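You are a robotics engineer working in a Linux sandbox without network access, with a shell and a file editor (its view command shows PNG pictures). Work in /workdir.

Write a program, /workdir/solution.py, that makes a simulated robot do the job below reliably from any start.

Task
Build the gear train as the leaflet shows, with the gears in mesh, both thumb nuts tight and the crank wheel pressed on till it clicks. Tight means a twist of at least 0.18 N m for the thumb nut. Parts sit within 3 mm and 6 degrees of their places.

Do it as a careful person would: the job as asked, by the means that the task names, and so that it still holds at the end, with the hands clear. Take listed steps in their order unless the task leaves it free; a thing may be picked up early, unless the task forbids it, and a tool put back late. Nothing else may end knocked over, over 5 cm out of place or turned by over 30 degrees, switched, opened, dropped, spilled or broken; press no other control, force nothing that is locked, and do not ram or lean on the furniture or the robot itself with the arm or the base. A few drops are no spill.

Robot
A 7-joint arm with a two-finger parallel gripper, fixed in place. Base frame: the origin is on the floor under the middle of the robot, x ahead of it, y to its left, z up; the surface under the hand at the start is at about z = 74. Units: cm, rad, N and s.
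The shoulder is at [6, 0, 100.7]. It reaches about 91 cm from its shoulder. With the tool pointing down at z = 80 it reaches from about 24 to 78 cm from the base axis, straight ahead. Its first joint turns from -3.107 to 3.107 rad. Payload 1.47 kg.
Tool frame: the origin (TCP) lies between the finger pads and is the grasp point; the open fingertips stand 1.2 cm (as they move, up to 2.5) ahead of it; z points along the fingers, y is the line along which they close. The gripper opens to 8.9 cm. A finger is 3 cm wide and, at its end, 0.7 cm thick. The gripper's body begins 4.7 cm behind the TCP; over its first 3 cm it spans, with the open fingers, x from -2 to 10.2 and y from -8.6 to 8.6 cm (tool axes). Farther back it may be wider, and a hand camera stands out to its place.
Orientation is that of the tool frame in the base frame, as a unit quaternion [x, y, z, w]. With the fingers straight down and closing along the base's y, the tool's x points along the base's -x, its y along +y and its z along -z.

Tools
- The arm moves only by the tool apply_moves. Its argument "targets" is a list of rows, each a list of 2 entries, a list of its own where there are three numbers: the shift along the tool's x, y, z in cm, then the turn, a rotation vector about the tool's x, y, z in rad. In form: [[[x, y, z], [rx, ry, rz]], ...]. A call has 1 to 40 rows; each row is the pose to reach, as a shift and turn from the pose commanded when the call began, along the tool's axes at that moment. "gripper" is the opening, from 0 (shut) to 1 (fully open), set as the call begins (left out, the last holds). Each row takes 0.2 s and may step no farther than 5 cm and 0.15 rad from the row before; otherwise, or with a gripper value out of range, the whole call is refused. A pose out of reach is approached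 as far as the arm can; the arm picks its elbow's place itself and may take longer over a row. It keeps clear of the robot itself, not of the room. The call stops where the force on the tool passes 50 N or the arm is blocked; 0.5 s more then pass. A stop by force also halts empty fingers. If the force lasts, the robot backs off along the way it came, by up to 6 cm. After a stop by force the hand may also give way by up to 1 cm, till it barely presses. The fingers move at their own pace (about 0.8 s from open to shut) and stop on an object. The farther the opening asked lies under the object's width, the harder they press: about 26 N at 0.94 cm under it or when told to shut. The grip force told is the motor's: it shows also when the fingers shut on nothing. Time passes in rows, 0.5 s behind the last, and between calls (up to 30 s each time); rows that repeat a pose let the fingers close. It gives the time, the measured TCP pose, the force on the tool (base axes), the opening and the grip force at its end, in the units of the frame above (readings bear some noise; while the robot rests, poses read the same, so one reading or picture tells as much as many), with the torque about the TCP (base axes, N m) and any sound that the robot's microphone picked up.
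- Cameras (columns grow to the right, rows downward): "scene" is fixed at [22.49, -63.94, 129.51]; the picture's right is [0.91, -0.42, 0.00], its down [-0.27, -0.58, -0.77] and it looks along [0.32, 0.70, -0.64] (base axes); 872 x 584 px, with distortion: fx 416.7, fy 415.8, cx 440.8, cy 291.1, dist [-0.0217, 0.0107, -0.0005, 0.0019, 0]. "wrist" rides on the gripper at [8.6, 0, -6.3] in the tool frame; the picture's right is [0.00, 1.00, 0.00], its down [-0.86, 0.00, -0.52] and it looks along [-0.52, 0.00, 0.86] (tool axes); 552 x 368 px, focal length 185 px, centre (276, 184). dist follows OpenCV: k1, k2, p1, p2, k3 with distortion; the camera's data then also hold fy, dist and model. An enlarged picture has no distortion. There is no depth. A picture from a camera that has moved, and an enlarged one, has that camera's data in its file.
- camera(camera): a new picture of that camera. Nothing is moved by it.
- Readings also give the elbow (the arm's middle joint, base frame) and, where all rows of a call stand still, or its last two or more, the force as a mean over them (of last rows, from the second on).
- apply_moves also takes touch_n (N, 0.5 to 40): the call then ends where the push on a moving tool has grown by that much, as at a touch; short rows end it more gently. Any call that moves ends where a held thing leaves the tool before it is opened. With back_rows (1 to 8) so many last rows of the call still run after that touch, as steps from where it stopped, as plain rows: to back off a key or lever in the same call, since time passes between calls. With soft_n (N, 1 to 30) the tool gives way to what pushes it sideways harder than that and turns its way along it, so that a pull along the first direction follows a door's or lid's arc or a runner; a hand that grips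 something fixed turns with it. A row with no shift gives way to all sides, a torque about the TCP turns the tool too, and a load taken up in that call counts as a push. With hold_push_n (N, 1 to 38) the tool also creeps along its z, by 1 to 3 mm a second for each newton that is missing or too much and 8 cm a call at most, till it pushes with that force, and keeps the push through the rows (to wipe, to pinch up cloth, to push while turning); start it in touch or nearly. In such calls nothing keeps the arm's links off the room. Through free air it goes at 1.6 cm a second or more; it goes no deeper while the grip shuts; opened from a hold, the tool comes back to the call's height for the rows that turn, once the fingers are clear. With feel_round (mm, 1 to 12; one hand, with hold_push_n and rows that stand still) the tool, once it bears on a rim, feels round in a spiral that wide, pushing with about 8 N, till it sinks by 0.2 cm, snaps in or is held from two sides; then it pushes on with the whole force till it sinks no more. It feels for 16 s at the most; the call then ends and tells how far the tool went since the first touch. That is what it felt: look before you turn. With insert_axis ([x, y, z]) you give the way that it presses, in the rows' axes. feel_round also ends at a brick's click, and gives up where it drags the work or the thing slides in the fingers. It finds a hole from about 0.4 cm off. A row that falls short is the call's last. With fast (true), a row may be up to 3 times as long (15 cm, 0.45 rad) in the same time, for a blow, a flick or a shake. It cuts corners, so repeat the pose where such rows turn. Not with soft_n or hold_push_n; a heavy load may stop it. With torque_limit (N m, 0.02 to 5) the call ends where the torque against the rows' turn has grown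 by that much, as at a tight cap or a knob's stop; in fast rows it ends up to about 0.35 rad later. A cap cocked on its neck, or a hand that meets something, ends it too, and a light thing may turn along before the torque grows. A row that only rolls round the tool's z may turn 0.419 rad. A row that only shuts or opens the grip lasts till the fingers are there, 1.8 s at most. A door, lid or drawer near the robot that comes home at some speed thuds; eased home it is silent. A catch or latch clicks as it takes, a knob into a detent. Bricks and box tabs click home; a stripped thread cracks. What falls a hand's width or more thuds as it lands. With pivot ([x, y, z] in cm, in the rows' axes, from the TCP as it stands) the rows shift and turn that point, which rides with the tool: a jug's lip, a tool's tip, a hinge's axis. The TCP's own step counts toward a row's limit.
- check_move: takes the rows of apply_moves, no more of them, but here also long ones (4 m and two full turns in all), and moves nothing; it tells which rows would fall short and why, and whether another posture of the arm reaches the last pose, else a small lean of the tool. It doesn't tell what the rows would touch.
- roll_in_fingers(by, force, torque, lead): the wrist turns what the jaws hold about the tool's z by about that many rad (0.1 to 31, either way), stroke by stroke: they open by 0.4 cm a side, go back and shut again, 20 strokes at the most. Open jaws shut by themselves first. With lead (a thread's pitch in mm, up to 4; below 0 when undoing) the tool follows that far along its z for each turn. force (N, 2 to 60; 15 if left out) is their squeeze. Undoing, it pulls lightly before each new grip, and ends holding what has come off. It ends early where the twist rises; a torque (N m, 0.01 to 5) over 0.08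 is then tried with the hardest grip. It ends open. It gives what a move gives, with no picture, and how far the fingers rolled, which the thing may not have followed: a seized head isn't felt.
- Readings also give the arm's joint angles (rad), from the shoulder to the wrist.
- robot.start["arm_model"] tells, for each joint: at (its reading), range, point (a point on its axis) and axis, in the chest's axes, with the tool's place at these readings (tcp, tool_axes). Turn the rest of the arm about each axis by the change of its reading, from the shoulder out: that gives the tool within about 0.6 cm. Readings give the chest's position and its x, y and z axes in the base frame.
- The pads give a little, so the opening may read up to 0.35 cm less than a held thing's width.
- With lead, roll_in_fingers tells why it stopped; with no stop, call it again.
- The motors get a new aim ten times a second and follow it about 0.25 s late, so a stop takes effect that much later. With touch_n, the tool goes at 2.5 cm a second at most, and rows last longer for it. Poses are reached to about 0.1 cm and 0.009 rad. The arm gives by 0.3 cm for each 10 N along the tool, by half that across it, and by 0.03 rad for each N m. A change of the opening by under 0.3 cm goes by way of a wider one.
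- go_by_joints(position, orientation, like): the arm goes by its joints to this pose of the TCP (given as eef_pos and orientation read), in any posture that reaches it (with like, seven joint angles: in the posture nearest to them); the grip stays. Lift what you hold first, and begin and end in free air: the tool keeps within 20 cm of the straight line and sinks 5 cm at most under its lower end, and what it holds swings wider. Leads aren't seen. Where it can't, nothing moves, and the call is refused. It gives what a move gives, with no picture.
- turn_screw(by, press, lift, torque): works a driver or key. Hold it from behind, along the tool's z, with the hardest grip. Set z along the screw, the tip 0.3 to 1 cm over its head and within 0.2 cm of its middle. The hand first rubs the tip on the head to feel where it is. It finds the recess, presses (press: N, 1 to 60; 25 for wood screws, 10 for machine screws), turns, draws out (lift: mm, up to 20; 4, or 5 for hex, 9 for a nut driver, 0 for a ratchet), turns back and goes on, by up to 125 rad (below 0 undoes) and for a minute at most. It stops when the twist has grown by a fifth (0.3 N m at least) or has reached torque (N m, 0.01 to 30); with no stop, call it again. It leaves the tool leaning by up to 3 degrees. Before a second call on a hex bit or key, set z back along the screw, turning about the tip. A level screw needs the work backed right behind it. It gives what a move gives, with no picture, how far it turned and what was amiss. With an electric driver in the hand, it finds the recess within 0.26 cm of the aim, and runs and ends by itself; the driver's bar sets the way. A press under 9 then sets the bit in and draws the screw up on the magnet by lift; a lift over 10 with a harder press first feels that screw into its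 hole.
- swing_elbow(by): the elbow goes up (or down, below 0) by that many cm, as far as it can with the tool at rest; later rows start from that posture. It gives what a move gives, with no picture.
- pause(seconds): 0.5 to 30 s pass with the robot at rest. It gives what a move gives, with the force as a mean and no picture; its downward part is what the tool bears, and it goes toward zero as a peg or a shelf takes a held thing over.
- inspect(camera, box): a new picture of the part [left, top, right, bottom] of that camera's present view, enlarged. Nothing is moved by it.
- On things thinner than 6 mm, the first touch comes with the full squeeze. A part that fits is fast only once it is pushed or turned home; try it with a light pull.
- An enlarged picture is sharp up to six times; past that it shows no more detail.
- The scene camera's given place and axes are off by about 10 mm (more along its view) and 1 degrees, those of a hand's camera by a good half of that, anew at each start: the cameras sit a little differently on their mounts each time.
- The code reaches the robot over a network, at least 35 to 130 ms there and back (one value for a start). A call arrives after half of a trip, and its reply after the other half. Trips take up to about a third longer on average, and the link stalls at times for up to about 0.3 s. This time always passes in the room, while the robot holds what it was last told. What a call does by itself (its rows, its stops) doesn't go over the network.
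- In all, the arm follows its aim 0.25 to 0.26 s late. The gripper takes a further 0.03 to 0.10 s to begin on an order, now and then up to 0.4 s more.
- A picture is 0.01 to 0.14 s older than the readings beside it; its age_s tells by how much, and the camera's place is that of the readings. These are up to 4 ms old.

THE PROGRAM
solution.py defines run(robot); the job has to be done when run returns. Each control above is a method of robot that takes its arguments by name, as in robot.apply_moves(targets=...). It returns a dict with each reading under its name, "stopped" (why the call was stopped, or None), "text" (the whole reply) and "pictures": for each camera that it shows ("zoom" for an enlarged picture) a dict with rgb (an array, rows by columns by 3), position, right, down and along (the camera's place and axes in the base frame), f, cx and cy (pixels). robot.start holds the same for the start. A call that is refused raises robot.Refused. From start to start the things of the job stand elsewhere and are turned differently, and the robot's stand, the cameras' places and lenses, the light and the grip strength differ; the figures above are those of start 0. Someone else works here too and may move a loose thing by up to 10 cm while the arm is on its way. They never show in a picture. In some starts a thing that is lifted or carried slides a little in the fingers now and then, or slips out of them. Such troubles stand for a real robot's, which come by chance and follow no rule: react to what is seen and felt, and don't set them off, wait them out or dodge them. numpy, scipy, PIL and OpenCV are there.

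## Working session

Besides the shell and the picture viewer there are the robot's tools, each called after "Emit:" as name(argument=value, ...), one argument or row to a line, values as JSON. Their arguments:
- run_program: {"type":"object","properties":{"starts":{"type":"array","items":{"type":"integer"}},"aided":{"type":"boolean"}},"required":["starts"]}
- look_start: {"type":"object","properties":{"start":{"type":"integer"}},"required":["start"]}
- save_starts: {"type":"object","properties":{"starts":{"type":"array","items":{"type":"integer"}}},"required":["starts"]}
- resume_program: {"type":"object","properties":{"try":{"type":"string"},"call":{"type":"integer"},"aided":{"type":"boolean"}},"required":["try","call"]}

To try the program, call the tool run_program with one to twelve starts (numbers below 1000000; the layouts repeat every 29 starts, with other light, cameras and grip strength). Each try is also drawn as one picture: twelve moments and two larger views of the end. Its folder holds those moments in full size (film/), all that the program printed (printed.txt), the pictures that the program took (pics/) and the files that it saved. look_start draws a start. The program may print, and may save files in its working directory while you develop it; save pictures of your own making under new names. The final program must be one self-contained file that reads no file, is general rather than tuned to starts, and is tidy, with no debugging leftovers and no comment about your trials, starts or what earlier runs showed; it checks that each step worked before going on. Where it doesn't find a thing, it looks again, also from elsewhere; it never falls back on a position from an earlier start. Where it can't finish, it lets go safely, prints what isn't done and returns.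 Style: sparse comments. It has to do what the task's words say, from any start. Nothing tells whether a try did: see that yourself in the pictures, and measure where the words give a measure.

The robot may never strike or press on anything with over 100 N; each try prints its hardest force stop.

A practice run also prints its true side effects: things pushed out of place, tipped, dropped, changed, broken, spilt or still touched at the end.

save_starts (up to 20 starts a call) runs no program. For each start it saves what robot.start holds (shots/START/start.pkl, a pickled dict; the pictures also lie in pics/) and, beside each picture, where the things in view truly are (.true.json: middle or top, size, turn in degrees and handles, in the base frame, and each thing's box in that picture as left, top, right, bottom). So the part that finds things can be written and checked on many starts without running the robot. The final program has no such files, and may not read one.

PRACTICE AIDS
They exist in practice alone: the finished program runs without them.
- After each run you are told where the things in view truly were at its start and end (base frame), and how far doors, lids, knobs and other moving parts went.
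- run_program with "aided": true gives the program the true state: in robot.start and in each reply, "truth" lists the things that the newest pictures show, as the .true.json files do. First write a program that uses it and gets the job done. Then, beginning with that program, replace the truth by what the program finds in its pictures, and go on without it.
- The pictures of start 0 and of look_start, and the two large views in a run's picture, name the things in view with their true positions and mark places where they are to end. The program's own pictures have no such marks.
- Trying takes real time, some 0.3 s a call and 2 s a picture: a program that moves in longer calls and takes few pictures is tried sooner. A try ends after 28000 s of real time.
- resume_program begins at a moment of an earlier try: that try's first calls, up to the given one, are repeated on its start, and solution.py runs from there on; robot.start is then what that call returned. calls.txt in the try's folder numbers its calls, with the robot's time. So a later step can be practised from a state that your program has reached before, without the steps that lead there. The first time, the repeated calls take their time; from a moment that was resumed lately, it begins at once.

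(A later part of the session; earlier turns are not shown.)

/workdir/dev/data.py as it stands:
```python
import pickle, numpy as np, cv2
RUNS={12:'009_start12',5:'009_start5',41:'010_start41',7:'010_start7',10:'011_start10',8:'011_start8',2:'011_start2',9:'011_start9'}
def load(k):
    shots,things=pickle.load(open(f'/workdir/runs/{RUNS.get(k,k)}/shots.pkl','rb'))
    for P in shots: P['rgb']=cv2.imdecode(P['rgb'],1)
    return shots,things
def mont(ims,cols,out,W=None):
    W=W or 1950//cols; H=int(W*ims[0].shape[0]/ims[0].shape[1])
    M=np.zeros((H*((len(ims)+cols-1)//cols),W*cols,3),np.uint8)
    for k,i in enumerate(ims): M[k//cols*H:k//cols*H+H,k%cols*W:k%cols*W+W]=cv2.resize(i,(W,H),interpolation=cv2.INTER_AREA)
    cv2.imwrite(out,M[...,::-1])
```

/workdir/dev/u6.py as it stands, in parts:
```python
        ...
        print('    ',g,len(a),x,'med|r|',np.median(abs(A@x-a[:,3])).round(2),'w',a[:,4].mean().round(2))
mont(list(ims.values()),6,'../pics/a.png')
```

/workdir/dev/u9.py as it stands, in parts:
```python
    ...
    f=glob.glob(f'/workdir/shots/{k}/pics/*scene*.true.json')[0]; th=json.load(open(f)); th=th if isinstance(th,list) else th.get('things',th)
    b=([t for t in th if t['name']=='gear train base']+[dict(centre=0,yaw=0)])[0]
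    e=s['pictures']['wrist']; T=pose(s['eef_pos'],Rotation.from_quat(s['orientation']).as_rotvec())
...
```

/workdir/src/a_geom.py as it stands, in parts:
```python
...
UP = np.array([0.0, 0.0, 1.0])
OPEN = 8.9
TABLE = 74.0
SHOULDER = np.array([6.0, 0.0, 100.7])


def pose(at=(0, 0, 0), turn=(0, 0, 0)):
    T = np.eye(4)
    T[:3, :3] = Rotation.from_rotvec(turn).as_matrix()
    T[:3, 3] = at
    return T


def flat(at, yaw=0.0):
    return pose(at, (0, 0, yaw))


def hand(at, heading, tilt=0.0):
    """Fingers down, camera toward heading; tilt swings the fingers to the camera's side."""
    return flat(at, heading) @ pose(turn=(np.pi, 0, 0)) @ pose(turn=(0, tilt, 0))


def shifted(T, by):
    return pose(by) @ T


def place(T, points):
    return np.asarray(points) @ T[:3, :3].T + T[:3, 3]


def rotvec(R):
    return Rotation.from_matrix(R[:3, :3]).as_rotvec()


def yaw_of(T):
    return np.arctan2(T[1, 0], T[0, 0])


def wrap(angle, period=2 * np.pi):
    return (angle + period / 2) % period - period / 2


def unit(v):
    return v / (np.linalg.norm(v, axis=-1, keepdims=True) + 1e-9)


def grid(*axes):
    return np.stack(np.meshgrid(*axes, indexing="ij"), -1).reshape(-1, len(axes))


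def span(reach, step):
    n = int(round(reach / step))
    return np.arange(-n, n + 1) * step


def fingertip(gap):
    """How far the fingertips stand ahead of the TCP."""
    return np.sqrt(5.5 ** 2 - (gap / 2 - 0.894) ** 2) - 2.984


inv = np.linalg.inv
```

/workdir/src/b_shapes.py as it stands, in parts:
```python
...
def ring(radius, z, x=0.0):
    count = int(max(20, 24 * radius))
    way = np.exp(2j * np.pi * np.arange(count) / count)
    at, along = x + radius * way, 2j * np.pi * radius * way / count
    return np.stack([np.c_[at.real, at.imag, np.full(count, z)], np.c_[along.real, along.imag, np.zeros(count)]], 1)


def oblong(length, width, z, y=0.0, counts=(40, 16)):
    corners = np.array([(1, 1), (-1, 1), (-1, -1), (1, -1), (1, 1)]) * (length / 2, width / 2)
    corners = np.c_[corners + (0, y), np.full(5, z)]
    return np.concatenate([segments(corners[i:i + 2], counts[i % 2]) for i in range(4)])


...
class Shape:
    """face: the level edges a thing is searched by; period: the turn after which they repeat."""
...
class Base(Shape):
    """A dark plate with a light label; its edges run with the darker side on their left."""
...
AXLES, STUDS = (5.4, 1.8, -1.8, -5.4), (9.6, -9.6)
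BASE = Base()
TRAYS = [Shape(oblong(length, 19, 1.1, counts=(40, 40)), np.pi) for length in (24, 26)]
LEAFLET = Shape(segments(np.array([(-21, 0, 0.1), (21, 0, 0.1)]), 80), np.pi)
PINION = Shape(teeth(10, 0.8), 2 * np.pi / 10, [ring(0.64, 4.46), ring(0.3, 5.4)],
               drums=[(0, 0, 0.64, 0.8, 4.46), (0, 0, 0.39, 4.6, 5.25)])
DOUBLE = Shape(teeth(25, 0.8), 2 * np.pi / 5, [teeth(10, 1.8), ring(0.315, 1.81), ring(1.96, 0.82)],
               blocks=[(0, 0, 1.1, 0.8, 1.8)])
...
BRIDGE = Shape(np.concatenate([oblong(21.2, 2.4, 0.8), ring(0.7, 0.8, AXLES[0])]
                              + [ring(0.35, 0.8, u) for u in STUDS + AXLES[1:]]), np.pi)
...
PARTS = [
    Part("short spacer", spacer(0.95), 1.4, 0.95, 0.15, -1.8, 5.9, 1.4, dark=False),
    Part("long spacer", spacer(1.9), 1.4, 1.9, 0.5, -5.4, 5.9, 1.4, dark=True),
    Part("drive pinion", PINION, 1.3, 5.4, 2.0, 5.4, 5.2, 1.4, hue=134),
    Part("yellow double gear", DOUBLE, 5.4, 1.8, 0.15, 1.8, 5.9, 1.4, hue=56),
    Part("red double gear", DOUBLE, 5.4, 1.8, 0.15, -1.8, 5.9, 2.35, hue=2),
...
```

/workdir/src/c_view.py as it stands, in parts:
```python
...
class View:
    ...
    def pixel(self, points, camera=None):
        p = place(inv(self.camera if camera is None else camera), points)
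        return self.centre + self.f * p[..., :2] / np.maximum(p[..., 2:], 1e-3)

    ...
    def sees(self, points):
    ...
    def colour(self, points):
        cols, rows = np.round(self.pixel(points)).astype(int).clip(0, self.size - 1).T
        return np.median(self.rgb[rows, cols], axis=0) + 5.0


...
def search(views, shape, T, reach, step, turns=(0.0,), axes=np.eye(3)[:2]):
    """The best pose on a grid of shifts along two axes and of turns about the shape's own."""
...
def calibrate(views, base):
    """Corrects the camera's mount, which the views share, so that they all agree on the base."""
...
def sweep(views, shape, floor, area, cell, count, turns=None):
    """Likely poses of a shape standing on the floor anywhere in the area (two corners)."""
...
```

```bash
cd /workdir; cat > src/d_arm.py <<'E'


# The arm.

def azimuth(T):
    return np.arctan2(T[1, 3] - SHOULDER[1], T[0, 3] - SHOULDER[0])


def heading_of(T):
    return np.arctan2(T[0, 1], -T[1, 1])


def wrist_roll(T):
    return wrap(azimuth(T) - heading_of(T))


def in_reach(T):
    fingers, out = T[:3, 2], unit((T[:3, 3] - SHOULDER) * (1, 1, 0))
    wrist = T[:3, 3] - 24.7 * fingers - 7.6 * unit(out - (out @ fingers) * fingers)
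    return np.linalg.norm(wrist - SHOULDER) < 63.4


def at_height(T, z, radius=np.inf):
    """The pose moved to this height, and drawn in until it is within reach and radius."""
    T = shifted(T, (z - T[2, 3]) * UP)
    while not in_reach(T) or np.linalg.norm((T[:3, 3] - SHOULDER)[:2]) > radius:
        T = shifted(T, -0.2 * unit((T[:3, 3] - SHOULDER) * (1, 1, 0)))
    return T


class Arm:
    def __init__(self, robot):
        self.robot = robot
        self.read(robot.start)
        eye = robot.start["pictures"]["wrist"]
        self.f, self.centre = eye["f"], np.array([eye["cx"], eye["cy"]])
        self.size = np.array(eye["rgb"].shape[1::-1])
        axes = np.array([eye["right"], eye["down"], eye["along"]]).T
        self.mount = inv(self.at) @ pose(eye["position"], rotvec(axes))

    def read(self, reply):
        self.at = pose(reply["eef_pos"], Rotation.from_quat(reply["orientation"]).as_rotvec())
        self.gap, self.roll = reply["finger_gap"], reply["joint angles"][6]
        return reply

    def turn_to(self, goal):
        """The shortest turn to the goal's heading that keeps the wrist within its range."""
        roll = self.roll + azimuth(goal) - azimuth(self.at)
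        turns = wrap(heading_of(goal) - heading_of(self.at)) + 2 * np.pi * np.arange(-1, 2)
        return min(turns, key=lambda turn: abs(turn) + 10 * (abs(turn) > 0.3 and abs(roll - turn) > 2.95))

    def move(self, goal, step=4.0, **options):
        start, turn = self.at, self.turn_to(goal)
        shift, lean = goal[:3, 3] - start[:3, 3], rotvec(inv(flat((0, 0, 0), turn) @ start) @ goal)
        swing = abs(turn) + np.linalg.norm(lean)
        count = int(max(1, np.ceil(np.linalg.norm(shift) / step), np.ceil(swing / 0.14)))
        path = [flat(start[:3, 3] + k * shift, k * turn) @ pose(turn=rotvec(start)) @ pose(turn=k * lean)
                for k in np.arange(1, count + 1) / count] + [goal]
        for leg in np.array_split(np.array(path), max(len(path) // 40, int(swing / 2.8)) + 1):
            rows = [[T[:3, 3].tolist(), rotvec(T).tolist()] for T in inv(start) @ leg]
            reply = self.read(self.robot.apply_moves(targets=rows, **options))
            start = leg[-1]
            log('  move', goal[:3, 3], options, 'err', self.at[:3, 3] - start[:3, 3], rotvec(self.at @ inv(start)), reply) #D
            if reply["stopped"]:
                break
        return reply

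    def settle(self, goal, within=0.05, lever=0.0):
        """Corrects the pose until a point lever cm from the TCP is this near its place."""
        for _ in range(14):
            off, turn = goal[:3, 3] - self.at[:3, 3], rotvec(goal @ inv(self.at))
            if np.hypot(*off[:2]) + lever * abs(turn[2]) < within and abs(off[2]) < 0.12 and abs(turn).max() < 0.012:
                return
            if self.move(goal)["stopped"]:
                return

    def rise(self, z, **options):
        if self.at[2, 3] < z - 0.5:
            self.move(at_height(self.at, min(z, self.at[2, 3] + 4)), step=2.0, **options)
        if self.at[2, 3] < z - 0.5:
            self.move(at_height(self.at, z), **options)

    def travel(self, goal, **options):
        """To a pose anywhere over the table, by way of a height that clears everything."""
        self.rise(SAFE)
        above = at_height(goal, max(goal[2, 3], SAFE), 64)
        try:
            self.read(self.robot.go_by_joints(
                position=above[:3, 3].tolist(), orientation=Rotation.from_matrix(above[:3, :3]).as_quat().tolist(),
                like=[azimuth(above), 0.4, 0, 1.6, 0, 1.2, wrist_roll(above)]))
        except self.robot.Refused:
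            log('REFUSED', above[:3, 3]) #D
            self.move(above)
        self.move(goal, **options)

    def grip(self, opening):
        return self.read(self.robot.apply_moves(targets=[[[0, 0, 0], [0, 0, 0]]], gripper=min(1.0, opening / OPEN)))

    def picture(self, box, cover=()):
        reply = self.robot.inspect(camera="wrist", box=[int(round(b)) for b in box])
        keep(reply, self, cover) #D
        return View(reply["pictures"]["zoom"], self.at, self.gap, self.mount, cover)

    def look(self, point, reach, cover=()):
        """An enlarged picture of what lies within reach cm of the point."""
        p = place(inv(self.at @ self.mount), point)
        half = self.size / 2 * np.clip(2 * self.f * reach / p[2] / self.size[1], 1 / 6, 1)
        middle = np.clip(self.centre + self.f * p[:2] / p[2], half, self.size - half)
        return self.picture([*(middle - half), *(middle + half)], cover)

    def tiles(self):
        tile = self.size / 3
        return [self.picture([*corner, *(corner + tile)]) for corner in tile * grid(range(3), range(2))]

    def viewpoint(self, point, heading, tilt, distance):
        """The pose from which the camera sees the point a little above the picture's middle."""
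        tool = hand((0, 0, 0), heading, tilt)
        return shifted(tool, point - place(tool @ self.mount, distance * np.array([0, -0.2, 0.98])))
E
cat > src/e_bench.py <<'E'


# What is known of the things on the table.

def outside(points, T, half, rounding=0.0):
    """Level distance to a rounded oblong; below zero within it."""
    out = np.abs(place(inv(T), points)[..., :2]) - half
    return np.linalg.norm(out.clip(0), axis=-1) + out.max(-1).clip(max=0) - rounding


def apart(side, over):
    return np.where((side > 0) & (over > 0), np.hypot(side, over), np.maximum(side, over))


def footprint(part):
    return ((10.6, 1.2), 0.0) if part.shape is BRIDGE else ((0, 0), part.shape.radius)


def drums(part, T):
    """Upright drums that stand in for the part, as far as it hides other things."""
    z = T[2, 3]
    if part.shape is BRIDGE:
        return [(*place(T, (x, 0, 0))[:2], 1.5, z, z + 0.9) for x in span(9.6, 1.6)]
    if part.shape is PINION:
        return [(*T[:2, 3], 1.3, z, z + 0.9), (*T[:2, 3], 0.8, z, z + part.height)]
    return [(*T[:2, 3], part.shape.radius + 0.1, z, z + min(part.height, 1.8 if part.shape is DOUBLE else 2))]


def hand_points(opening, closed):
    """The fingers before and after they close, and the underside of the gripper's body."""
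    points = [grid(np.linspace(-2, 10.2, 9), span(8.6, 1.72), [-4.7])]
    for gap in (opening, closed):
        for above, thick in ((0, 0.75), (0.5, 1.0), (1, 1.4), (2, 1.9), (3.2, 2.5), (4.5, 3.5)):
            sides = gap / 2 + np.array([0, 0.5, 1]) * thick
            points.append(grid(span(1.5, 0.5), np.r_[sides, -sides], [fingertip(gap) - above]))
    return np.concatenate(points)


def blobs(views, part, white, count, cell=0.2):
    """Places on the table where the pictures show a patch of the part's colour and size."""
    low = np.array(AREA[0], float)
    size = ((AREA[1] - low) / cell).astype(int)
    middle, radius = (2.0, 1.2) if part.shape is PINION else (0.9, 2.5)
    points = np.r_[low, TABLE + middle] + cell * grid(range(size[0]), range(size[1]), [0])
    votes, watchers = np.zeros(len(points)), np.zeros(len(points))
    for view in views:
        seen = view.sees(points)
        cols, rows = np.rint(view.pixel(points[seen])).astype(int).T
        chroma = np.log((cv2.blur(view.rgb, (3, 3))[rows, cols] + 10.0) / white) @ np.exp(2j * np.pi * np.arange(3) / 3)
        miss = wrap(np.angle(chroma) - np.radians(part.hue)) / np.radians(25)
        votes[seen] += np.exp(-miss ** 4) * np.clip((np.abs(chroma) - 0.2) / 0.3, 0, 1)
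        watchers[seen] += 1
    votes = (votes / np.maximum(watchers, 1)).reshape(size)
    distance = np.hypot(*np.meshgrid(*[span(radius + 1.6, cell)] * 2))
    disc, around = distance < radius, (distance > radius + 0.6) & (distance < radius + 1.6)
    found = cv2.filter2D(votes, -1, disc / disc.sum() - around / around.sum())
    peaks = np.argwhere((found == maximum_filter(found, int(4 / cell))) & (found > 0.12))
    peaks = peaks[np.argsort(-found[tuple(peaks.T)])[:count]]
    return [(found[tuple(p)], low + cell * p) for p in peaks]


class Bench:
    def __init__(self):
        self.base = self.leaflet = None
        self.trays = []
        self.loose = {}     # part: its pose
        self.built = {}     # part: its pose on the base
        self.mistaken = []  # (part, place) where a close look showed no such part

    def floor(self, at):
        point = np.r_[at[:2], 0]
        if outside(point, self.base, BASE_HALF) < 0:
            return TABLE + BASE_TOP
        return TABLE + TRAY_FLOOR * any(outside(point, T, half) < 0 for T, half in self.trays)

    def cover(self, but=None):
        return [drum for part, T in self.built.items() if part is not but for drum in drums(part, self.base @ T)]

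    def clearance(self, points, but=None):
        """How far the points are from everything but the floor and one part."""
        z = points[:, 2] - TABLE
        gaps = [apart(outside(points, self.base, BASE_HALF), z - BASE_TOP),
                apart(outside(points, self.base, (STUDS[0], 0), 0.9), z - PIN_TOPS)]
        gaps += [apart(np.abs(outside(points, T, half) + 0.2) - 0.3, z - TRAY_RIM) for T, half in self.trays]
        for part, T in [*self.loose.items(), *((part, self.base @ T) for part, T in self.built.items())]:
            if part is not but:
                gaps.append(apart(outside(points, T, *footprint(part)), points[:, 2] - T[2, 3] - part.height))
        if self.leaflet is not None:
            along, before, _ = place(inv(self.leaflet), points).T
            gaps.append(apart(np.abs(along) - 21, 0.8 * (before + 0.73 * z) - 0.3))
        return np.min(gaps)

    def find_base(self, views):
        found = [search(views, BASE, T, 0.6, 0.15, span(0.04, 0.02)) for T in sweep(views, BASE, TABLE, AREA, 0.4, 4)]
        log('base candidates', [(s, T[:3, 3], yaw_of(T)) for s, T in found]) #D
        return [T for score, T in sorted(found, key=lambda f: -f[0]) if score > 0.2]

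    def find_furniture(self, views):
        found = [(*fit(views, shape, T, (1, 1, 0, 0, 0, 0.1), 0.5), half)
                 for shape, half in TRAYS for T in sweep(views, shape, TABLE, AREA, 0.4, 3)]
        trays = []
        for score, T, half in sorted(found, key=lambda f: -f[0]):
            if score > 0.35 and len(trays) < 2 and all(outside(T[:3, 3], *tray) > 8 for tray in trays):
                trays.append((T, half))
        self.trays = trays if len(trays) >= len(self.trays) else self.trays
        behind_base = ((self.base[0, 3] + 12, -40), (self.base[0, 3] + 35, 40))
        edges = [fit(views, LEAFLET, T, (1, 0, 0, 0, 0, 0.1), 0.4)
                 for T in sweep(views, LEAFLET, TABLE, behind_base, 0.3, 4, np.pi / 2 + span(0.4, 0.02))]
        edges = [T for score, T in edges if score > 0.8 * max(0.5, *(e[0] for e in edges))]
        self.leaflet = min(edges, key=lambda T: T[0, 3], default=self.leaflet)
        log('trays', [(T[:2, 3], yaw_of(T), h) for T, h in self.trays], 'leaflet', self.leaflet is not None and (self.leaflet[:2, 3], yaw_of(self.leaflet))) #D

    def is_free(self, part, at):
        point = np.r_[at[:2], TABLE]
        if self.leaflet is not None:
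            along, before, _ = place(inv(self.leaflet), point)
            if abs(along) < 24 and before < 0.3:
                return False
        return (outside(point, self.base, (STUDS[0], 0), 1.2) > 0
                and all(outside(point, T, *footprint(other)) > 0.4 for other, T in self.loose.items())
                and all(other.shape is not part.shape or other.hue != part.hue or np.hypot(*(spot - at[:2])) > 1
                        for other, spot in self.mistaken))

    def candidates(self, views, part):
        """Scored poses at which the pictures may show the part."""
        if part.hue is not None:
            white = np.median(np.concatenate([view.rgb[::8, ::8].reshape(-1, 3) for view in views]), 0) + 10
            return [(score + 0.3, flat((*at, self.floor(at)))) for score, at in blobs(views, part, white, 5)]
        found = []
        for T in sweep(views, part.shape, TABLE + TRAY_FLOOR / 2, AREA, 0.4 if part.shape is BRIDGE else 0.1, 12):
            T[2, 3] = self.floor(T[:3, 3])
            near = [view for view in views if view.edges(part.shape, T)[1] > 0.2]
            if near and self.is_free(part, T[:3, 3]):
                _, T = search(near, part.shape, T, 0.4, 0.1)
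                score, T = fit(near, part.shape, T, (0.3, 0.3, 0, 0, 0, 0.1 if part.shape.period else 0), 0.2)
                found.append((score - 0.2 * (not has_tone(near, part, T)), T))
        return found

    def find_parts(self, views, parts):
        """Notes where the parts lie, the easily told ones first."""
        for part in parts:
            self.loose.pop(part, None)
        for part in sorted(parts, key=lambda part: (part.shape is not BRIDGE, -part.shape.radius)):
            found = [f for f in self.candidates(views, part) if f[0] > 0.3 and self.is_free(part, f[1][:3, 3])]
            log('found', part.name, [(s, T[:3, 3]) for s, T in sorted(found, key=lambda f: -f[0])[:3]]) #D
            if found:
                self.loose[part] = max(found, key=lambda f: f[0])[1]

    def plan_grip(self, part, spot, heading=None):
        """The hand's pose and opening that take the part with the most room and the least lean."""
        if part.shape is BRIDGE:
            headings, offsets = yaw_of(spot) + np.array([0, np.pi]), (0, -1.8, 1.8, -3.6, 3.6)
        else:
            headings, offsets = azimuth(spot) + np.radians(np.arange(0, 360, 10)), (0, -0.6, 0.6, -1.0, 1.0)
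        heading = azimuth(spot) - np.radians(160) if heading is None else heading
        ways = grid(headings, offsets, span(0.3, 0.05), (1.4, 0.7))
        costs = (0.15 * np.abs(wrap(ways[:, 0] - heading)) + 1.5 * np.abs(ways[:, 1]) / max(offsets)
                 + 10 * np.abs(ways[:, 2]) + 1.5 * (ways[:, 2] < -0.12) + 0.7 * (1.4 - ways[:, 3]))
        points = {spare: hand_points(part.width + spare, part.width) for spare in (1.4, 0.7)}
        best = (np.inf, None, None)
        for i in np.argsort(costs):
            if costs[i] >= best[0]:
                break
            turn, offset, tilt, spare = ways[i]
            tips = place(flat(spot[:3, 3], turn), (offset, 0, max(part.grip, 0.15 + 1.5 * abs(np.sin(tilt)))))
            tool = hand(tips, turn, tilt) @ pose((0, 0, -fingertip(part.width)))
            if abs(wrist_roll(tool)) < 2.85 and in_reach(shifted(tool, 2 * UP)):
                room = self.clearance(place(tool, points[spare]), part)
                cost = costs[i] + 4 * max(0, 0.7 - room) + 20 * max(0, 0.2 - room)
                best = min(best, (cost, tool, part.width + spare), key=lambda b: b[0])
                if best[1] is tool: chosen = (ways[i], room, cost) #D
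        if best[1] is not None: log('grip', part.name, spot[:3, 3], chosen) #D
        return best[1:]


def has_tone(views, part, T):
    """Whether a spacer at this pose is as dark or as light as it should be."""
    if part.dark is None:
        return True
    own, around = place(T, ring(0.5, part.height)[:, 0]), place(T, ring(2.3, 0)[:, 0])
    tones = [np.log(view.colour(own) / view.colour(around)).mean() for view in views if view.sees(own).all()]
    return not tones or (np.median(tones) < -0.08) == part.dark
E
python - <<'E'
import re
p='/workdir/src/a_geom.py'; s=open(p).read()
s=s.replace("TABLE = 74.0\n","TABLE = 74.0\nSAFE = TABLE + 15\nAREA = ((30, -58), (90, 58))\n"); open(p,'w').write(s)
p='/workdir/src/b_shapes.py'; s=open(p).read()
s=s.replace("BASE = Base()\n","BASE_HALF, BASE_TOP, PIN_TOPS = (11.5, 4.25), 1.2, 6.8\nTRAY_FLOOR, TRAY_RIM = 0.4, 1.2\nBASE = Base()\n")
s=s.replace("TRAYS = [Shape(oblong(length, 19, 1.1, counts=(40, 40)), np.pi) for length in (24, 26)]","TRAYS = [(Shape(oblong(length, 19, 1.1, counts=(40, 40)), np.pi), (length / 2, 9.5)) for length in (24, 26)]")
open(p,'w').write(s)
E
cat > dev/debug.py <<'E'


import pickle, time
np.set_printoptions(suppress=True, precision=3, linewidth=250)
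SHOTS = []
STD = ('stopped', 'text', 't', 'eef_pos', 'orientation', 'force', 'torque', 'finger_gap', 'finger_force', 'joint angles', 'elbow', 'chest position', 'chest axes', 'pictures', 'truth', 'mean force')
def _fmt(x):
    if isinstance(x, dict) and 'text' in x:
        extra = [l for l in x['text'].split('\n') if l.split(':')[0] not in STD[1:] and 'joints allow' not in l]
        return f"F {x['force']} gap {x['finger_gap']} t {x['t']} " + ' | '.join(extra)
    if isinstance(x, (float, np.floating)): return f'{x:.3f}'
    if isinstance(x, (list, tuple)): return '(' + ' '.join(_fmt(y) for y in x) + ')'
    return str(x)
def log(*a): print(*(_fmt(x) for x in a))
TRUTH = {}
def keep(reply, arm, cover):
    P = dict(reply['pictures']['zoom']); P.update(T=arm.at.copy(), gap=arm.gap, mount=arm.mount.copy(), cover=list(cover), truth=reply.get('truth'), tag='')
    P['rgb'] = cv2.imencode('.jpg', P['rgb'], [1, 97])[1]; SHOTS.append(P)
def note(tag, name=None, **kw):
    if not SHOTS: return
    SHOTS[-1].update(tag=tag, name=name, **kw)
    for t in SHOTS[-1]['truth'] or []:
        if name and t['name'] in name: log('    truth', len(SHOTS) - 1, t['name'], t['centre'], 'yaw', t['yaw'], 'tilt', t.get('tilt'), t['foot_top_z'])
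def dump():
    pickle.dump(SHOTS, open('shots.pkl', 'wb')); log('cpu', time.process_time())
E
cat > dev/lib.py <<'E'
import glob,sys,time
sys.path.insert(0,'/workdir/dev')
from data import *
for f in sorted(glob.glob('/workdir/src/[a-z]_*.py'))+['/workdir/dev/debug.py']: exec(compile(open(f).read(),f,'exec'))
np.set_printoptions(suppress=True,precision=3,linewidth=200)
M0=np.eye(4); M0[:3,:3]=np.array([[0,1,0],[-.8559,0,-.5172],[-.5172,0,.8559]]).T; M0[:3,3]=[8.6,0,-6.3]
def mkviews(S,src='eef'):
    mount=M0.copy(); out=[]
    for P in S:
        v=View(P,P['T'],P['gap'],mount); v.tag=P['tag']; v.P=P; out.append(v)
    return out
def draw(v,shape,T,im=None,col=(0,255,0),k=2):
    im=cv2.resize(v.rgb,None,fx=k,fy=k,interpolation=cv2.INTER_CUBIC) if im is None else im
    e,_=v.edges(shape,T)
    for p,d in e:
        a,b=(v.pixel(place(T,np.array([p-d*.3,p+d*.3])))+.5)*k-.5
        cv2.line(im,tuple((a*16).astype(int)),tuple((b*16).astype(int)),col,1,cv2.LINE_AA,4)
    return im
def calibrated(k):
    S,things=load(k)
    b=[t for t in things if t['name']=='gear train base'][0]
    V=mkviews(S,'eef'); B=flat((*b['centre'][:2],74),np.pi/2)
    cv=[v for v in V if v.tag=='cal']+[v for v in V if v.tag[:6]=='survey' and v.edges(BASE,B)[1]>.35]
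    s2,B=calibrate(cv,B)
    return V,B,things
def shots(run):
    S=pickle.load(open(glob.glob(f'/workdir/runs/{run}*/shots.pkl')[0],'rb'))
    for P in S: P['rgb']=cv2.imdecode(P['rgb'],1)
    return S
def asview(P): return View(P,P['T'],P['gap'],P['mount'],P['cover'])
E
cat > dev/w1.py <<'E'
from lib import *
for k in map(int,sys.argv[1:]):
    V,B,things=calibrated(k); sv=[v for v in V if v.tag=='survey']
    print('=====',k); t0=time.time()
    b=Bench(); b.base=B; b.find_furniture(sv); b.find_parts(sv,PARTS); print('time',time.time()-t0)
    for p in PARTS:
        if p not in b.loose: print('MISSING',p.name); continue
        T=b.loose[p]; t=min([t for t in things if t['name'] in p.name],key=lambda t:np.hypot(*(t['centre'][:2]-T[:2,3])))
        d=T[:3,3]-[*t['centre'][:2],t['foot_top_z'][0]]
        if abs(d).max()>.3: print('OFF',p.name,d)
        t0=time.time(); b.plan_grip(p,T)
E
cd dev; (python w1.py 12 5 41 7 > /tmp/o1 2>&1 &  python w1.py 10 8 2 9 > /tmp/o2 2>&1; wait); cat /tmp/o1 /tmp/o2 | cut -c1-200
```

```text
===== 12
trays (([ 62.185 -17.247] 0.055 (13.000 9.500)) ([60.724 32.888] -0.001 (12.000 9.500))) leaflet ([78.808  7.1  ] 1.567)
found bridge plate ((0.615 [ 62.726 -22.209  74.4  ]) (0.326 [ 60.722 -22.296  74.4  ]))
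found yellow double gear ((0.974 [40.4 18.4 74. ]))
found red double gear ((1.181 [44.2 27.2 74. ]) (0.803 [ 87.2 -54.   74. ]) (0.659 [ 79.  -53.6  74. ]))
found blue output gear ((1.295 [69.  37.2 74.4]))
found crank wheel ((0.661 [ 68.24  -12.897  74.4  ]))
found first thumb nut ((0.728 [40.031  2.294 74.   ]) (0.722 [47.871  4.996 74.   ]))
found second thumb nut ((0.722 [47.871  4.996 74.   ]))
found drive pinion ((0.869 [73.6  4.4 74. ]))
found short spacer ((0.721 [44.685 35.922 74.   ]))
found long spacer ((0.635 [66.469 22.283 74.   ]))
time 31.81717014312744
grip short spacer [44.685 35.922 74.   ] ([4.239 0.    0.    1.4  ] 0.766 0.000)
grip long spacer [66.469 22.283 74.   ] ([4.716 1.    0.    1.4  ] 0.491 2.469)
OFF drive pinion [-1.2 -0.5  0. ]
grip drive pinion [73.6  4.4 74. ] ([3.556 0.    0.    1.4  ] 3.070 0.000)
grip yellow double gear [40.4 18.4 74. ] ([3.982 0.    0.    1.4  ] 4.895 0.000)
grip red double gear [44.2 27.2 74. ] ([3.411 0.    0.    1.4  ] 1.760 0.105)
grip blue output gear [69.  37.2 74.4] ([ 3.151  0.    -0.1    0.7  ] 0.541 2.258)
grip bridge plate [ 62.726 -22.209  74.4  ] ([3.186 0.    0.    1.4  ] 0.824 0.010)
grip first thumb nut [40.031  2.294 74.   ] ([3.558 0.    0.    1.4  ] 5.520 0.000)
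grip second thumb nut [47.871  4.996 74.   ] ([3.609 0.    0.    1.4  ] 3.019 0.000)
grip crank wheel [ 68.24  -12.897  74.4  ] ([3.286 0.    0.    1.4  ] 0.844 0.000)
===== 5
trays (([60.728 32.995] -0.001 (12.000 9.500)) ([ 62.709 -16.316] 0.115 (13.000 9.500))) leaflet ([80.467  8.3  ] 1.571)
found bridge plate ((0.536 [ 63.526 -21.231  74.4  ]))
found yellow double gear ((1.295 [53.2 37.2 74.4]) (0.644 [73.2  5.6 74. ]))
found red double gear ((1.280 [72.8 18.  74. ]) (0.790 [ 87.  -54.2  74. ]) (0.540 [ 79. -54.  74.]))
found blue output gear ((1.299 [69.  37.2 74.4]))
found crank wheel ((0.565 [ 68.498 -11.598  74.4  ]))
found first thumb nut ((0.641 [44.276 -0.54  74.   ]) (0.591 [73.697  5.568 74.   ]))
found second thumb nut ((0.591 [73.697  5.568 74.   ]))
found drive pinion ((0.688 [42.8  6.  74. ]))
found short spacer ((0.588 [76.683 10.656 74.   ]))
found long spacer ((0.658 [43.803 40.575 74.   ]))
time 23.738718032836914
grip short spacer [76.683 10.656 74.   ] ([ 3.64  0.   -0.05  1.4 ] 1.039 0.500)
grip long spacer [43.803 40.575 74.   ] ([4.311 0.    0.    1.4  ] 1.700 0.000)
OFF drive pinion [-0.1 -0.6  0. ]
grip drive pinion [42.8  6.  74. ] ([3.652 0.    0.    1.4  ] 2.917 0.000)
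grip yellow double gear [53.2 37.2 74.4] ([3.111 0.    0.    0.7  ] 0.577 1.141)
OFF red double gear [-0.3 -0.3  0. ]
grip red double gear [72.8 18.  74. ] ([4.103 0.    0.    1.4  ] 1.039 0.052)
grip blue output gear [69.  37.2 74.4] ([ 3.326  0.    -0.1    0.7  ] 0.611 1.953)
grip bridge plate [ 63.526 -21.231  74.4  ] ([3.248 0.    0.    1.4  ] 0.832 0.017)
grip first thumb nut [44.276 -0.54  74.   ] ([4.  0.  0.  1.4] 1.293 0.079)
grip second thumb nut [73.697  5.568 74.   ] ([3.573 0.    0.    1.4  ] 2.098 0.000)
grip crank wheel [ 68.498 -11.598  74.4  ] ([3.307 0.    0.    1.4  ] 0.871 0.000)
===== 41
trays (([60.754 32.983] 0.001 (12.000 9.500)) ([ 62.131 -17.219] 0.053 (13.000 9.500))) leaflet ([78.833  6.8  ] 1.567)
found bridge plate ((0.612 [ 62.689 -22.179  74.4  ]) (0.315 [ 60.528 -22.272  74.4  ]) (0.315 [ 64.743 -22.082  74.4  ]))
found yellow double gear ((0.991 [40.4 18.4 74. ]) (0.577 [ 65.4 -54.   74. ]))
found red double gear ((1.175 [44.2 27.2 74. ]) (0.784 [ 87. -54.  74.]) (0.649 [ 79.  -53.6  74. ]))
found blue output gear ((1.270 [68.8 37.2 74.4]))
found crank wheel ((0.651 [ 68.18  -12.873  74.4  ]))
found first thumb nut ((0.673 [47.877  5.001 74.   ]) (0.658 [40.016  2.322 74.   ]))
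found second thumb nut ((0.658 [40.016  2.322 74.   ]))
found drive pinion ((0.918 [73.4  4.6 74. ]) (0.520 [77.2  5.2 74. ]))
found short spacer ((0.740 [44.683 35.95  74.   ]))
found long spacer ((0.633 [66.468 22.29  74.   ]))
time 26.00230646133423
grip short spacer [44.683 35.95  74.   ] ([4.239 0.    0.    1.4  ] 0.793 0.000)
grip long spacer [66.468 22.29  74.   ] ([4.716 1.    0.    1.4  ] 0.590 2.072)
OFF drive pinion [-1.4 -0.3  0. ]
grip drive pinion [73.4  4.6 74. ] ([3.559 0.    0.    1.4  ] 2.938 0.000)
grip yellow double gear [40.4 18.4 74. ] ([3.982 0.    0.    1.4  ] 4.895 0.000)
grip red double gear [44.2 27.2 74. ] ([3.411 0.    0.    1.4  ] 1.821 0.105)
grip blue output gear [68.8 37.2 74.4] ([ 3.327  0.    -0.1    0.7  ] 0.614 1.939)
grip bridge plate [ 62.689 -22.179  74.4  ] ([3.187 0.    0.    1.4  ] 0.829 0.010)
grip first thumb nut [47.877  5.001 74.   ] ([3.61 0.   0.   1.4 ] 3.018 0.000)
grip second thumb nut [40.016  2.322 74.   ] ([3.559 0.    0.    1.4  ] 5.526 0.000)
grip crank wheel [ 68.18  -12.873  74.4  ] ([3.287 0.    0.    1.4  ] 0.835 0.000)
===== 7
trays (([60.741 22.995] -0.002 (12.000 9.500)) ([ 61.955 -26.765] 0.001 (13.000 9.500))) leaflet ([80.468 -1.9  ] 1.571)
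found bridge plate ((0.610 [ 66.075 -44.669  74.   ]) (0.420 [ 62.723 -43.443  74.   ]) (0.321 [ 69.475 -45.905  74.   ]))
found yellow double gear ((1.260 [38.8 13.6 74. ]))
found red double gear ((1.284 [61.  27.2 74.4]))
found blue output gear ((1.299 [69.  27.2 74.4]))
found crank wheel ((0.598 [ 74.179 -12.522  74.   ]))
found first thumb nut ((0.725 [42.12   2.783 74.   ]) (0.668 [38.306 -5.434 74.   ]))
found second thumb nut ((0.668 [38.306 -5.434 74.   ]))
found drive pinion ((0.778 [75.2 -6.2 74. ]) (0.701 [78.6 -6.2 74. ]))
found short spacer ((0.730 [51.979 12.823 74.   ]))
found long spacer ((0.763 [45.767  7.379 74.   ]) (0.318 [79.491 -6.687 74.   ]))
time 26.19474220275879
grip short spacer [51.979 12.823 74.   ] ([4.635 1.    0.    0.7  ] -0.060 10.349)
grip long spacer [45.767  7.379 74.   ] ([3.674 0.    0.    1.4  ] 2.705 0.000)
OFF drive pinion [-1.3  0.2  0. ]
grip drive pinion [75.2 -6.2 74. ] ([3.401 0.    0.    1.4  ] 1.101 0.000)
grip yellow double gear [38.8 13.6 74. ] ([3.884 0.    0.    1.4  ] 3.212 0.000)
grip red double gear [61.  27.2 74.4] ([4.124 0.    0.    1.4  ] 0.819 0.026)
grip blue output gear [69.  27.2 74.4] ([3.2 0.  0.  0.7] 0.542 1.225)
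grip bridge plate [ 66.075 -44.669  74.   ] ([ 2.791  1.8   -0.1    1.4  ] 3.675 1.759)
grip first thumb nut [42.12   2.783 74.   ] ([3.568 0.    0.    1.4  ] 3.020 0.000)
grip second thumb nut [38.306 -5.434 74.   ] ([3.324 0.    0.    1.4  ] 3.999 0.000)
grip crank wheel [ 74.179 -12.522  74.   ] ([3.833 0.    0.    1.4  ] 0.851 0.079)
===== 10
trays (([60.689 33.017] 0.001 (12.000 9.500)) ([ 61.741 -13.69 ] -0.005 (13.000 9.500))) leaflet ([80.178  6.2  ] 1.546)
found bridge plate ((0.514 [ 61.983 -21.952  74.4  ]))
found yellow double gear ((1.240 [42.4 26.  74. ]) (0.684 [70.  -6.2 74.4]) (0.662 [ 53.4 -13.2  74.4]))
found red double gear ((1.292 [61.  37.2 74.4]) (0.784 [ 88. -54.  74.]) (0.678 [ 80.  -53.8  74. ]))
found blue output gear ((1.298 [69.  37.2 74.4]))
found crank wheel ((0.543 [42.902 -4.603 74.   ]))
found first thumb nut ((0.651 [ 53.54  -13.005  74.4  ]) (0.339 [69.382 -5.621 74.4  ]))
found second thumb nut ((0.339 [69.382 -5.621 74.4  ]))
found drive pinion ((0.768 [70.4  5.2 74. ]) (0.517 [74.  6. 74.]))
found short spacer ((0.683 [41.183 11.309 74.   ]))
found long spacer ((0.640 [47.129  8.34  74.   ]))
time 32.15886616706848
grip short spacer [41.183 11.309 74.   ] ([3.802 0.    0.    1.4  ] 2.327 0.000)
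grip long spacer [47.129  8.34  74.   ] ([3.691 0.    0.    1.4  ] 2.841 0.000)
OFF drive pinion [-1.1 -0.2  0. ]
grip drive pinion [70.4  5.2 74. ] ([3.571 0.    0.    1.4  ] 2.411 0.000)
grip yellow double gear [42.4 26.  74. ] ([4.111 0.    0.    1.4  ] 1.415 0.000)
grip red double gear [61.  37.2 74.4] ([4.085 0.    0.    1.4  ] 0.946 0.000)
grip blue output gear [69.  37.2 74.4] ([ 3.326  0.    -0.1    0.7  ] 0.649 1.799)
grip bridge plate [ 61.983 -21.952  74.4  ] ([3.135 0.    0.    1.4  ] -0.141 10.195)
grip first thumb nut [ 53.54  -13.005  74.4  ] ([3.224 0.    0.    1.4  ] 2.550 0.000)
OFF second thumb nut [-0.418  0.079  0.4  ]
grip second thumb nut [69.382 -5.621 74.4  ] ([4.624 1.    0.    0.7  ] 0.196 4.269)
grip crank wheel [42.902 -4.603 74.   ] ([3.367 0.    0.    1.4  ] 3.349 0.000)
===== 8
trays (([60.743 22.929] -0.002 (12.000 9.500)) ([ 61.403 -26.925] 3.024 (13.000 9.500))) leaflet ([80.904 -2.2  ] 1.571)
found bridge plate ((0.735 [ 61.053 -32.104  74.4  ]) (0.365 [ 64.633 -32.538  74.4  ]) (0.353 [ 63.133 -32.349  74.4  ]))
found yellow double gear ((1.103 [44.  14.2 74. ]) (0.689 [ 60.  -23.4  74.4]) (0.689 [ 59.6 -23.2  74.4]))
found red double gear ((1.235 [41.2 27.2 74. ]))
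found blue output gear ((1.299 [69.  27.2 74.4]))
found crank wheel ((0.636 [ 68.033 -23.818  74.4  ]))
found first thumb nut ((0.704 [ 59.763 -22.9    74.4  ]) (0.614 [ 75.603 -13.372  74.   ]))
found second thumb nut ((0.614 [ 75.603 -13.372  74.   ]))
found drive pinion ((0.810 [76.  12.2 74. ]) (0.735 [79.8 15.6 74. ]))
found short spacer ((0.722 [38.512 15.344 74.   ]))
found long spacer ((0.634 [70.977  5.058 74.   ]))
time 27.441900491714478
grip short spacer [38.512 15.344 74.   ] ([3.233 0.    0.    1.4  ] 1.165 0.105)
grip long spacer [70.977  5.058 74.   ] ([3.568 0.    0.    1.4  ] 0.913 0.000)
OFF drive pinion [-1.2 -0.7  0. ]
grip drive pinion [76.  12.2 74. ] ([ 3.663  0.    -0.05   1.4  ] 1.116 0.500)
grip yellow double gear [44.  14.2 74. ] ([3.848 0.    0.    1.4  ] 1.231 0.000)
grip red double gear [41.2 27.2 74. ] ([4.149 0.    0.    1.4  ] 2.500 0.000)
grip blue output gear [69.  27.2 74.4] ([3.2 0.  0.  0.7] 0.519 1.320)
grip bridge plate [ 61.053 -32.104  74.4  ] ([3.02 0.   0.   1.4 ] 0.670 0.130)
grip first thumb nut [ 59.763 -22.9    74.4  ] ([3.088 0.    0.    1.4  ] 1.844 0.000)
grip second thumb nut [ 75.603 -13.372  74.   ] ([3.301 0.    0.    1.4  ] 1.872 0.000)
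grip crank wheel [ 68.033 -23.818  74.4  ] ([3.124 0.    0.    1.4  ] 0.941 0.000)
===== 2
trays (([ 54.423 -32.358] 0.022 (13.000 9.500)) ([60.686 17.956] -0.001 (12.000 9.500))) leaflet ([79.727 -7.9  ] 1.578)
found bridge plate ((0.603 [ 54.734 -37.291  74.4  ]) (0.345 [ 56.817 -37.254  74.4  ]) (0.317 [ 52.596 -37.313  74.4  ]))
found yellow double gear ((1.288 [53.2 22.2 74.4]) (0.659 [73.6 -6.8 74. ]) (0.659 [73.2 -6.2 74. ]))
found red double gear ((1.021 [42.  19.8 74. ]))
found blue output gear ((1.299 [69.  22.2 74.4]))
found crank wheel ((0.591 [ 73.941 -18.243  74.   ]))
found first thumb nut ((0.644 [71.515  3.323 74.   ]) (0.622 [73.491 -6.713 74.   ]))
found second thumb nut ((0.622 [73.491 -6.713 74.   ]))
found drive pinion ((0.741 [40.8  4.6 74. ]))
found short spacer ((0.622 [72.941 -1.283 74.   ]))
found long spacer ((0.725 [36.767  6.408 74.   ]))
time 25.961349964141846
grip short spacer [72.941 -1.283 74.   ] ([3.472 0.    0.    1.4  ] 0.754 0.000)
grip long spacer [36.767  6.408 74.   ] ([2.998 0.    0.    1.4  ] 1.555 0.105)
OFF drive pinion [-0.1 -1.   0. ]
grip drive pinion [40.8  4.6 74. ] ([3.622 0.    0.    1.4  ] 1.147 0.000)
grip yellow double gear [53.2 22.2 74.4] ([ 2.534 -0.6    0.     1.4  ] 0.654 1.294)
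grip red double gear [42.  19.8 74. ] ([3.994 0.    0.    1.4  ] 1.887 0.000)
grip blue output gear [69.  22.2 74.4] ([3.131 0.    0.    0.7  ] 0.562 1.147)
grip bridge plate [ 54.734 -37.291  74.4  ] ([3.154 0.    0.    1.4  ] 0.865 0.048)
grip first thumb nut [71.515  3.323 74.   ] ([3.541 0.    0.    1.4  ] 0.887 0.000)
grip second thumb nut [73.491 -6.713 74.   ] ([3.392 0.    0.    1.4  ] 1.416 0.000)
grip crank wheel [ 73.941 -18.243  74.   ] ([3.228 0.    0.    1.4  ] 3.117 0.000)
===== 9
trays (([ 66.957 -27.062] 0.001 (13.000 9.500)) ([65.551 22.9  ] 0.001 (12.000 9.500))) leaflet ([78.92 27.8 ] 1.569)
found bridge plate ((0.592 [ 66.976 -32.059  74.4  ]) (0.440 [ 70.605 -32.097  74.4  ]))
found yellow double gear ((0.977 [46.4 25.8 74. ]) (0.672 [ 81.  -10.2  74. ]))
found red double gear ((1.235 [49. 16. 74.]))
found blue output gear ((1.293 [74.  27.2 74.4]))
found crank wheel ((0.554 [78.414  1.303 74.   ]))
found first thumb nut ((0.710 [ 47.723 -15.501  74.   ]) (0.656 [ 80.605 -10.207  74.   ]))
found second thumb nut ((0.656 [ 80.605 -10.207  74.   ]))
found drive pinion ((0.702 [51.4  7.2 74. ]))
found short spacer ((0.708 [46.349  1.51  74.   ]))
found long spacer ((0.733 [45.874 -3.427 74.   ]))
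time 27.308151721954346
grip short spacer [46.349  1.51  74.   ] ([3.528 0.    0.    1.4  ] 0.709 0.000)
grip long spacer [45.874 -3.427 74.   ] ([3.405 0.    0.    1.4  ] 1.292 0.000)
grip drive pinion [51.4  7.2 74. ] ([3.648 0.    0.    1.4  ] 3.658 0.000)
OFF yellow double gear [ 0.  -0.4  0. ]
grip yellow double gear [46.4 25.8 74. ] ([4.059 0.    0.    1.4  ] 2.299 0.000)
grip red double gear [49. 16. 74.] ([3.149 0.    0.    1.4  ] 0.897 0.105)
grip blue output gear [74.  27.2 74.4] ([ 3.173  0.    -0.1    0.7  ] 0.570 2.116)
grip bridge plate [ 66.976 -32.059  74.4  ] ([3.132 0.    0.    1.4  ] 0.813 0.019)
grip first thumb nut [ 47.723 -15.501  74.   ] ([3.135 0.    0.    1.4  ] 4.642 0.000)
grip second thumb nut [ 80.605 -10.207  74.   ] ([5.624 0.    0.2   1.4  ] 3.844 2.340)
grip crank wheel [78.414  1.303 74.   ] ([ 3.509  0.    -0.1    1.4  ] 1.282 1.000)
```

```bash
cd /workdir/dev; cat > w2.py <<'E'
from lib import *
ims=[]
for k in RUNS:
    V,B,things=calibrated(k); sv=[v for v in V if v.tag=='survey']
    print(k,[(t['name'],t['centre'],t['yaw']) for t in things if 'tray' in t['name']])
    for sh,h in TRAYS:
        c=[fit(sv,sh,T,(1,1,0,0,0,.1),.5) for T in sweep(sv,sh,74,AREA,.4,4)]
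        log('   ',h,[(s,T[:2,3],yaw_of(T)) for s,T in c])
    if k==10:
        t=[t for t in things if 'fitt' in t['name']][0]; T=flat((*t['centre'][:2],74),np.radians(t['yaw']))
        for v in sv:
            if v.edges(TRAYS[1][0],T)[1]>.1: ims.append(draw(v,TRAYS[1][0],T))
mont(ims,3,'../pics/a.png')
E
python w2.py
```

```text
12 [('gear tray', [61.0, 33.0, 74.6], -90.0), ('fittings tray', [62.5, -17.2, 74.6], -87.0)]
    (12.000 9.500) ((0.604 [60.724 32.888] -0.001) (0.499 [ 62.617 -17.224] 0.054) (0.316 [65.615 13.953] 0.051) (0.415 [65.845  2.253] -0.000))
    (13.000 9.500) ((0.614 [ 62.185 -17.247] 0.055) (0.321 [60.979 32.857] 0.013) (0.438 [ 62.016 -14.007] 0.049) (0.251 [66.063 14.04 ] 0.036))
5 [('fittings tray', [63.0, -16.3, 74.6], -83.0), ('gear tray', [61.0, 33.0, 74.6], -90.0)]
    (12.000 9.500) ((0.732 [60.728 32.995] -0.001) (0.482 [ 63.146 -16.265] 0.117) (0.390 [ 62.777 -12.997] 0.109) (0.257 [62.881  8.01 ] 1.571))
    (13.000 9.500) ((0.636 [ 62.709 -16.316] 0.115) (0.395 [60.954 32.997] -0.000) (0.581 [59.778 33.003] -0.001) (0.504 [ 62.342 -13.045] 0.110))
41 [('gear tray', [61.0, 33.0, 74.6], -90.0), ('fittings tray', [62.5, -17.2, 74.6], -87.0)]
    (12.000 9.500) ((0.655 [60.754 32.983] 0.001) (0.496 [ 62.531 -17.198] 0.053) (0.309 [65.619 13.743] 0.048) (0.327 [65.39   2.669] 0.006))
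    (13.000 9.500) ((0.621 [ 62.131 -17.219] 0.053) (0.565 [59.805 32.975] 0.001) (0.433 [ 61.981 -13.948] 0.046) (0.197 [66.036 13.626] 0.095))
7 [('gear tray', [61.0, 23.0, 74.6], -90.0), ('fittings tray', [62.0, -27.0, 74.6], -90.0)]
    (12.000 9.500) ((0.633 [60.741 22.995] -0.002) (0.436 [ 62.095 -26.821] 3.128) (0.311 [60.722 19.637] -0.003) (0.286 [ 64.676 -29.877] 1.585))
    (13.000 9.500) ((0.457 [ 61.955 -26.765] 0.001) (0.380 [61.024 22.994] -0.002) (0.314 [66.48 -7.33] 3.100) (0.318 [62.771 -3.544] 1.566))
10 [('gear tray', [61.0, 33.0, 74.6], -90.0), ('fittings tray', [62.0, -17.0, 74.6], -90.0)]
    (12.000 9.500) ((0.738 [60.689 33.017] 0.001) (0.470 [ 62.136 -17.01 ] 0.001) (0.365 [ 62.142 -13.698] -0.007) (0.226 [65.906 14.04 ] 0.051))
    (13.000 9.500) ((0.540 [ 62.006 -16.756] 0.002) (0.362 [60.973 33.015] 0.003) (0.546 [ 61.741 -13.69 ] -0.005) (0.250 [66.428 14.083] 0.050))
8 [('gear tray', [61.0, 23.0, 74.6], -90.0), ('fittings tray', [61.6, -27.1, 74.6], -96.0)]
    (12.000 9.500) ((0.682 [60.743 22.929] -0.002) (0.428 [ 61.746 -26.956] 3.042) (0.367 [ 62.107 -23.957] 3.021) (0.182 [70.763 -6.12 ] 1.478))
    (13.000 9.500) ((0.557 [ 61.403 -26.925] 3.024) (0.315 [61.14  22.926] -0.001) (0.523 [59.784 22.93 ] -0.001) (0.431 [ 61.759 -23.916] 3.021))
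2 [('fittings tray', [54.6, -32.3, 74.6], -89.0), ('gear tray', [61.0, 18.0, 74.6], -90.0)]
    (12.000 9.500) ((0.676 [60.686 17.956] -0.001) (0.260 [ 54.304 -32.028] 0.056) (0.219 [66.116 -5.043] 0.002) (0.241 [65.997 -1.12 ] 0.049))
    (13.000 9.500) ((0.711 [ 54.423 -32.358] 0.022) (0.323 [61.27  17.956] -0.001) (0.441 [ 54.364 -29.05 ] 0.015) (0.174 [65.886 -1.144] 0.055))
9 [('gear tray', [66.0, 23.0, 74.6], -90.0), ('fittings tray', [67.0, -27.0, 74.6], -90.0)]
    (12.000 9.500) ((0.595 [65.551 22.9  ] 0.001) (0.513 [ 67.083 -27.061] -0.000) (0.323 [ 67.105 -23.797] -0.007) (0.379 [70.832 -7.021] -0.001))
    (13.000 9.500) ((0.628 [ 66.957 -27.062] 0.001) (0.486 [64.815 22.897] 0.001) (0.323 [ 66.517 -23.784] -0.004) (0.181 [67.26  -0.261] 1.617))
```

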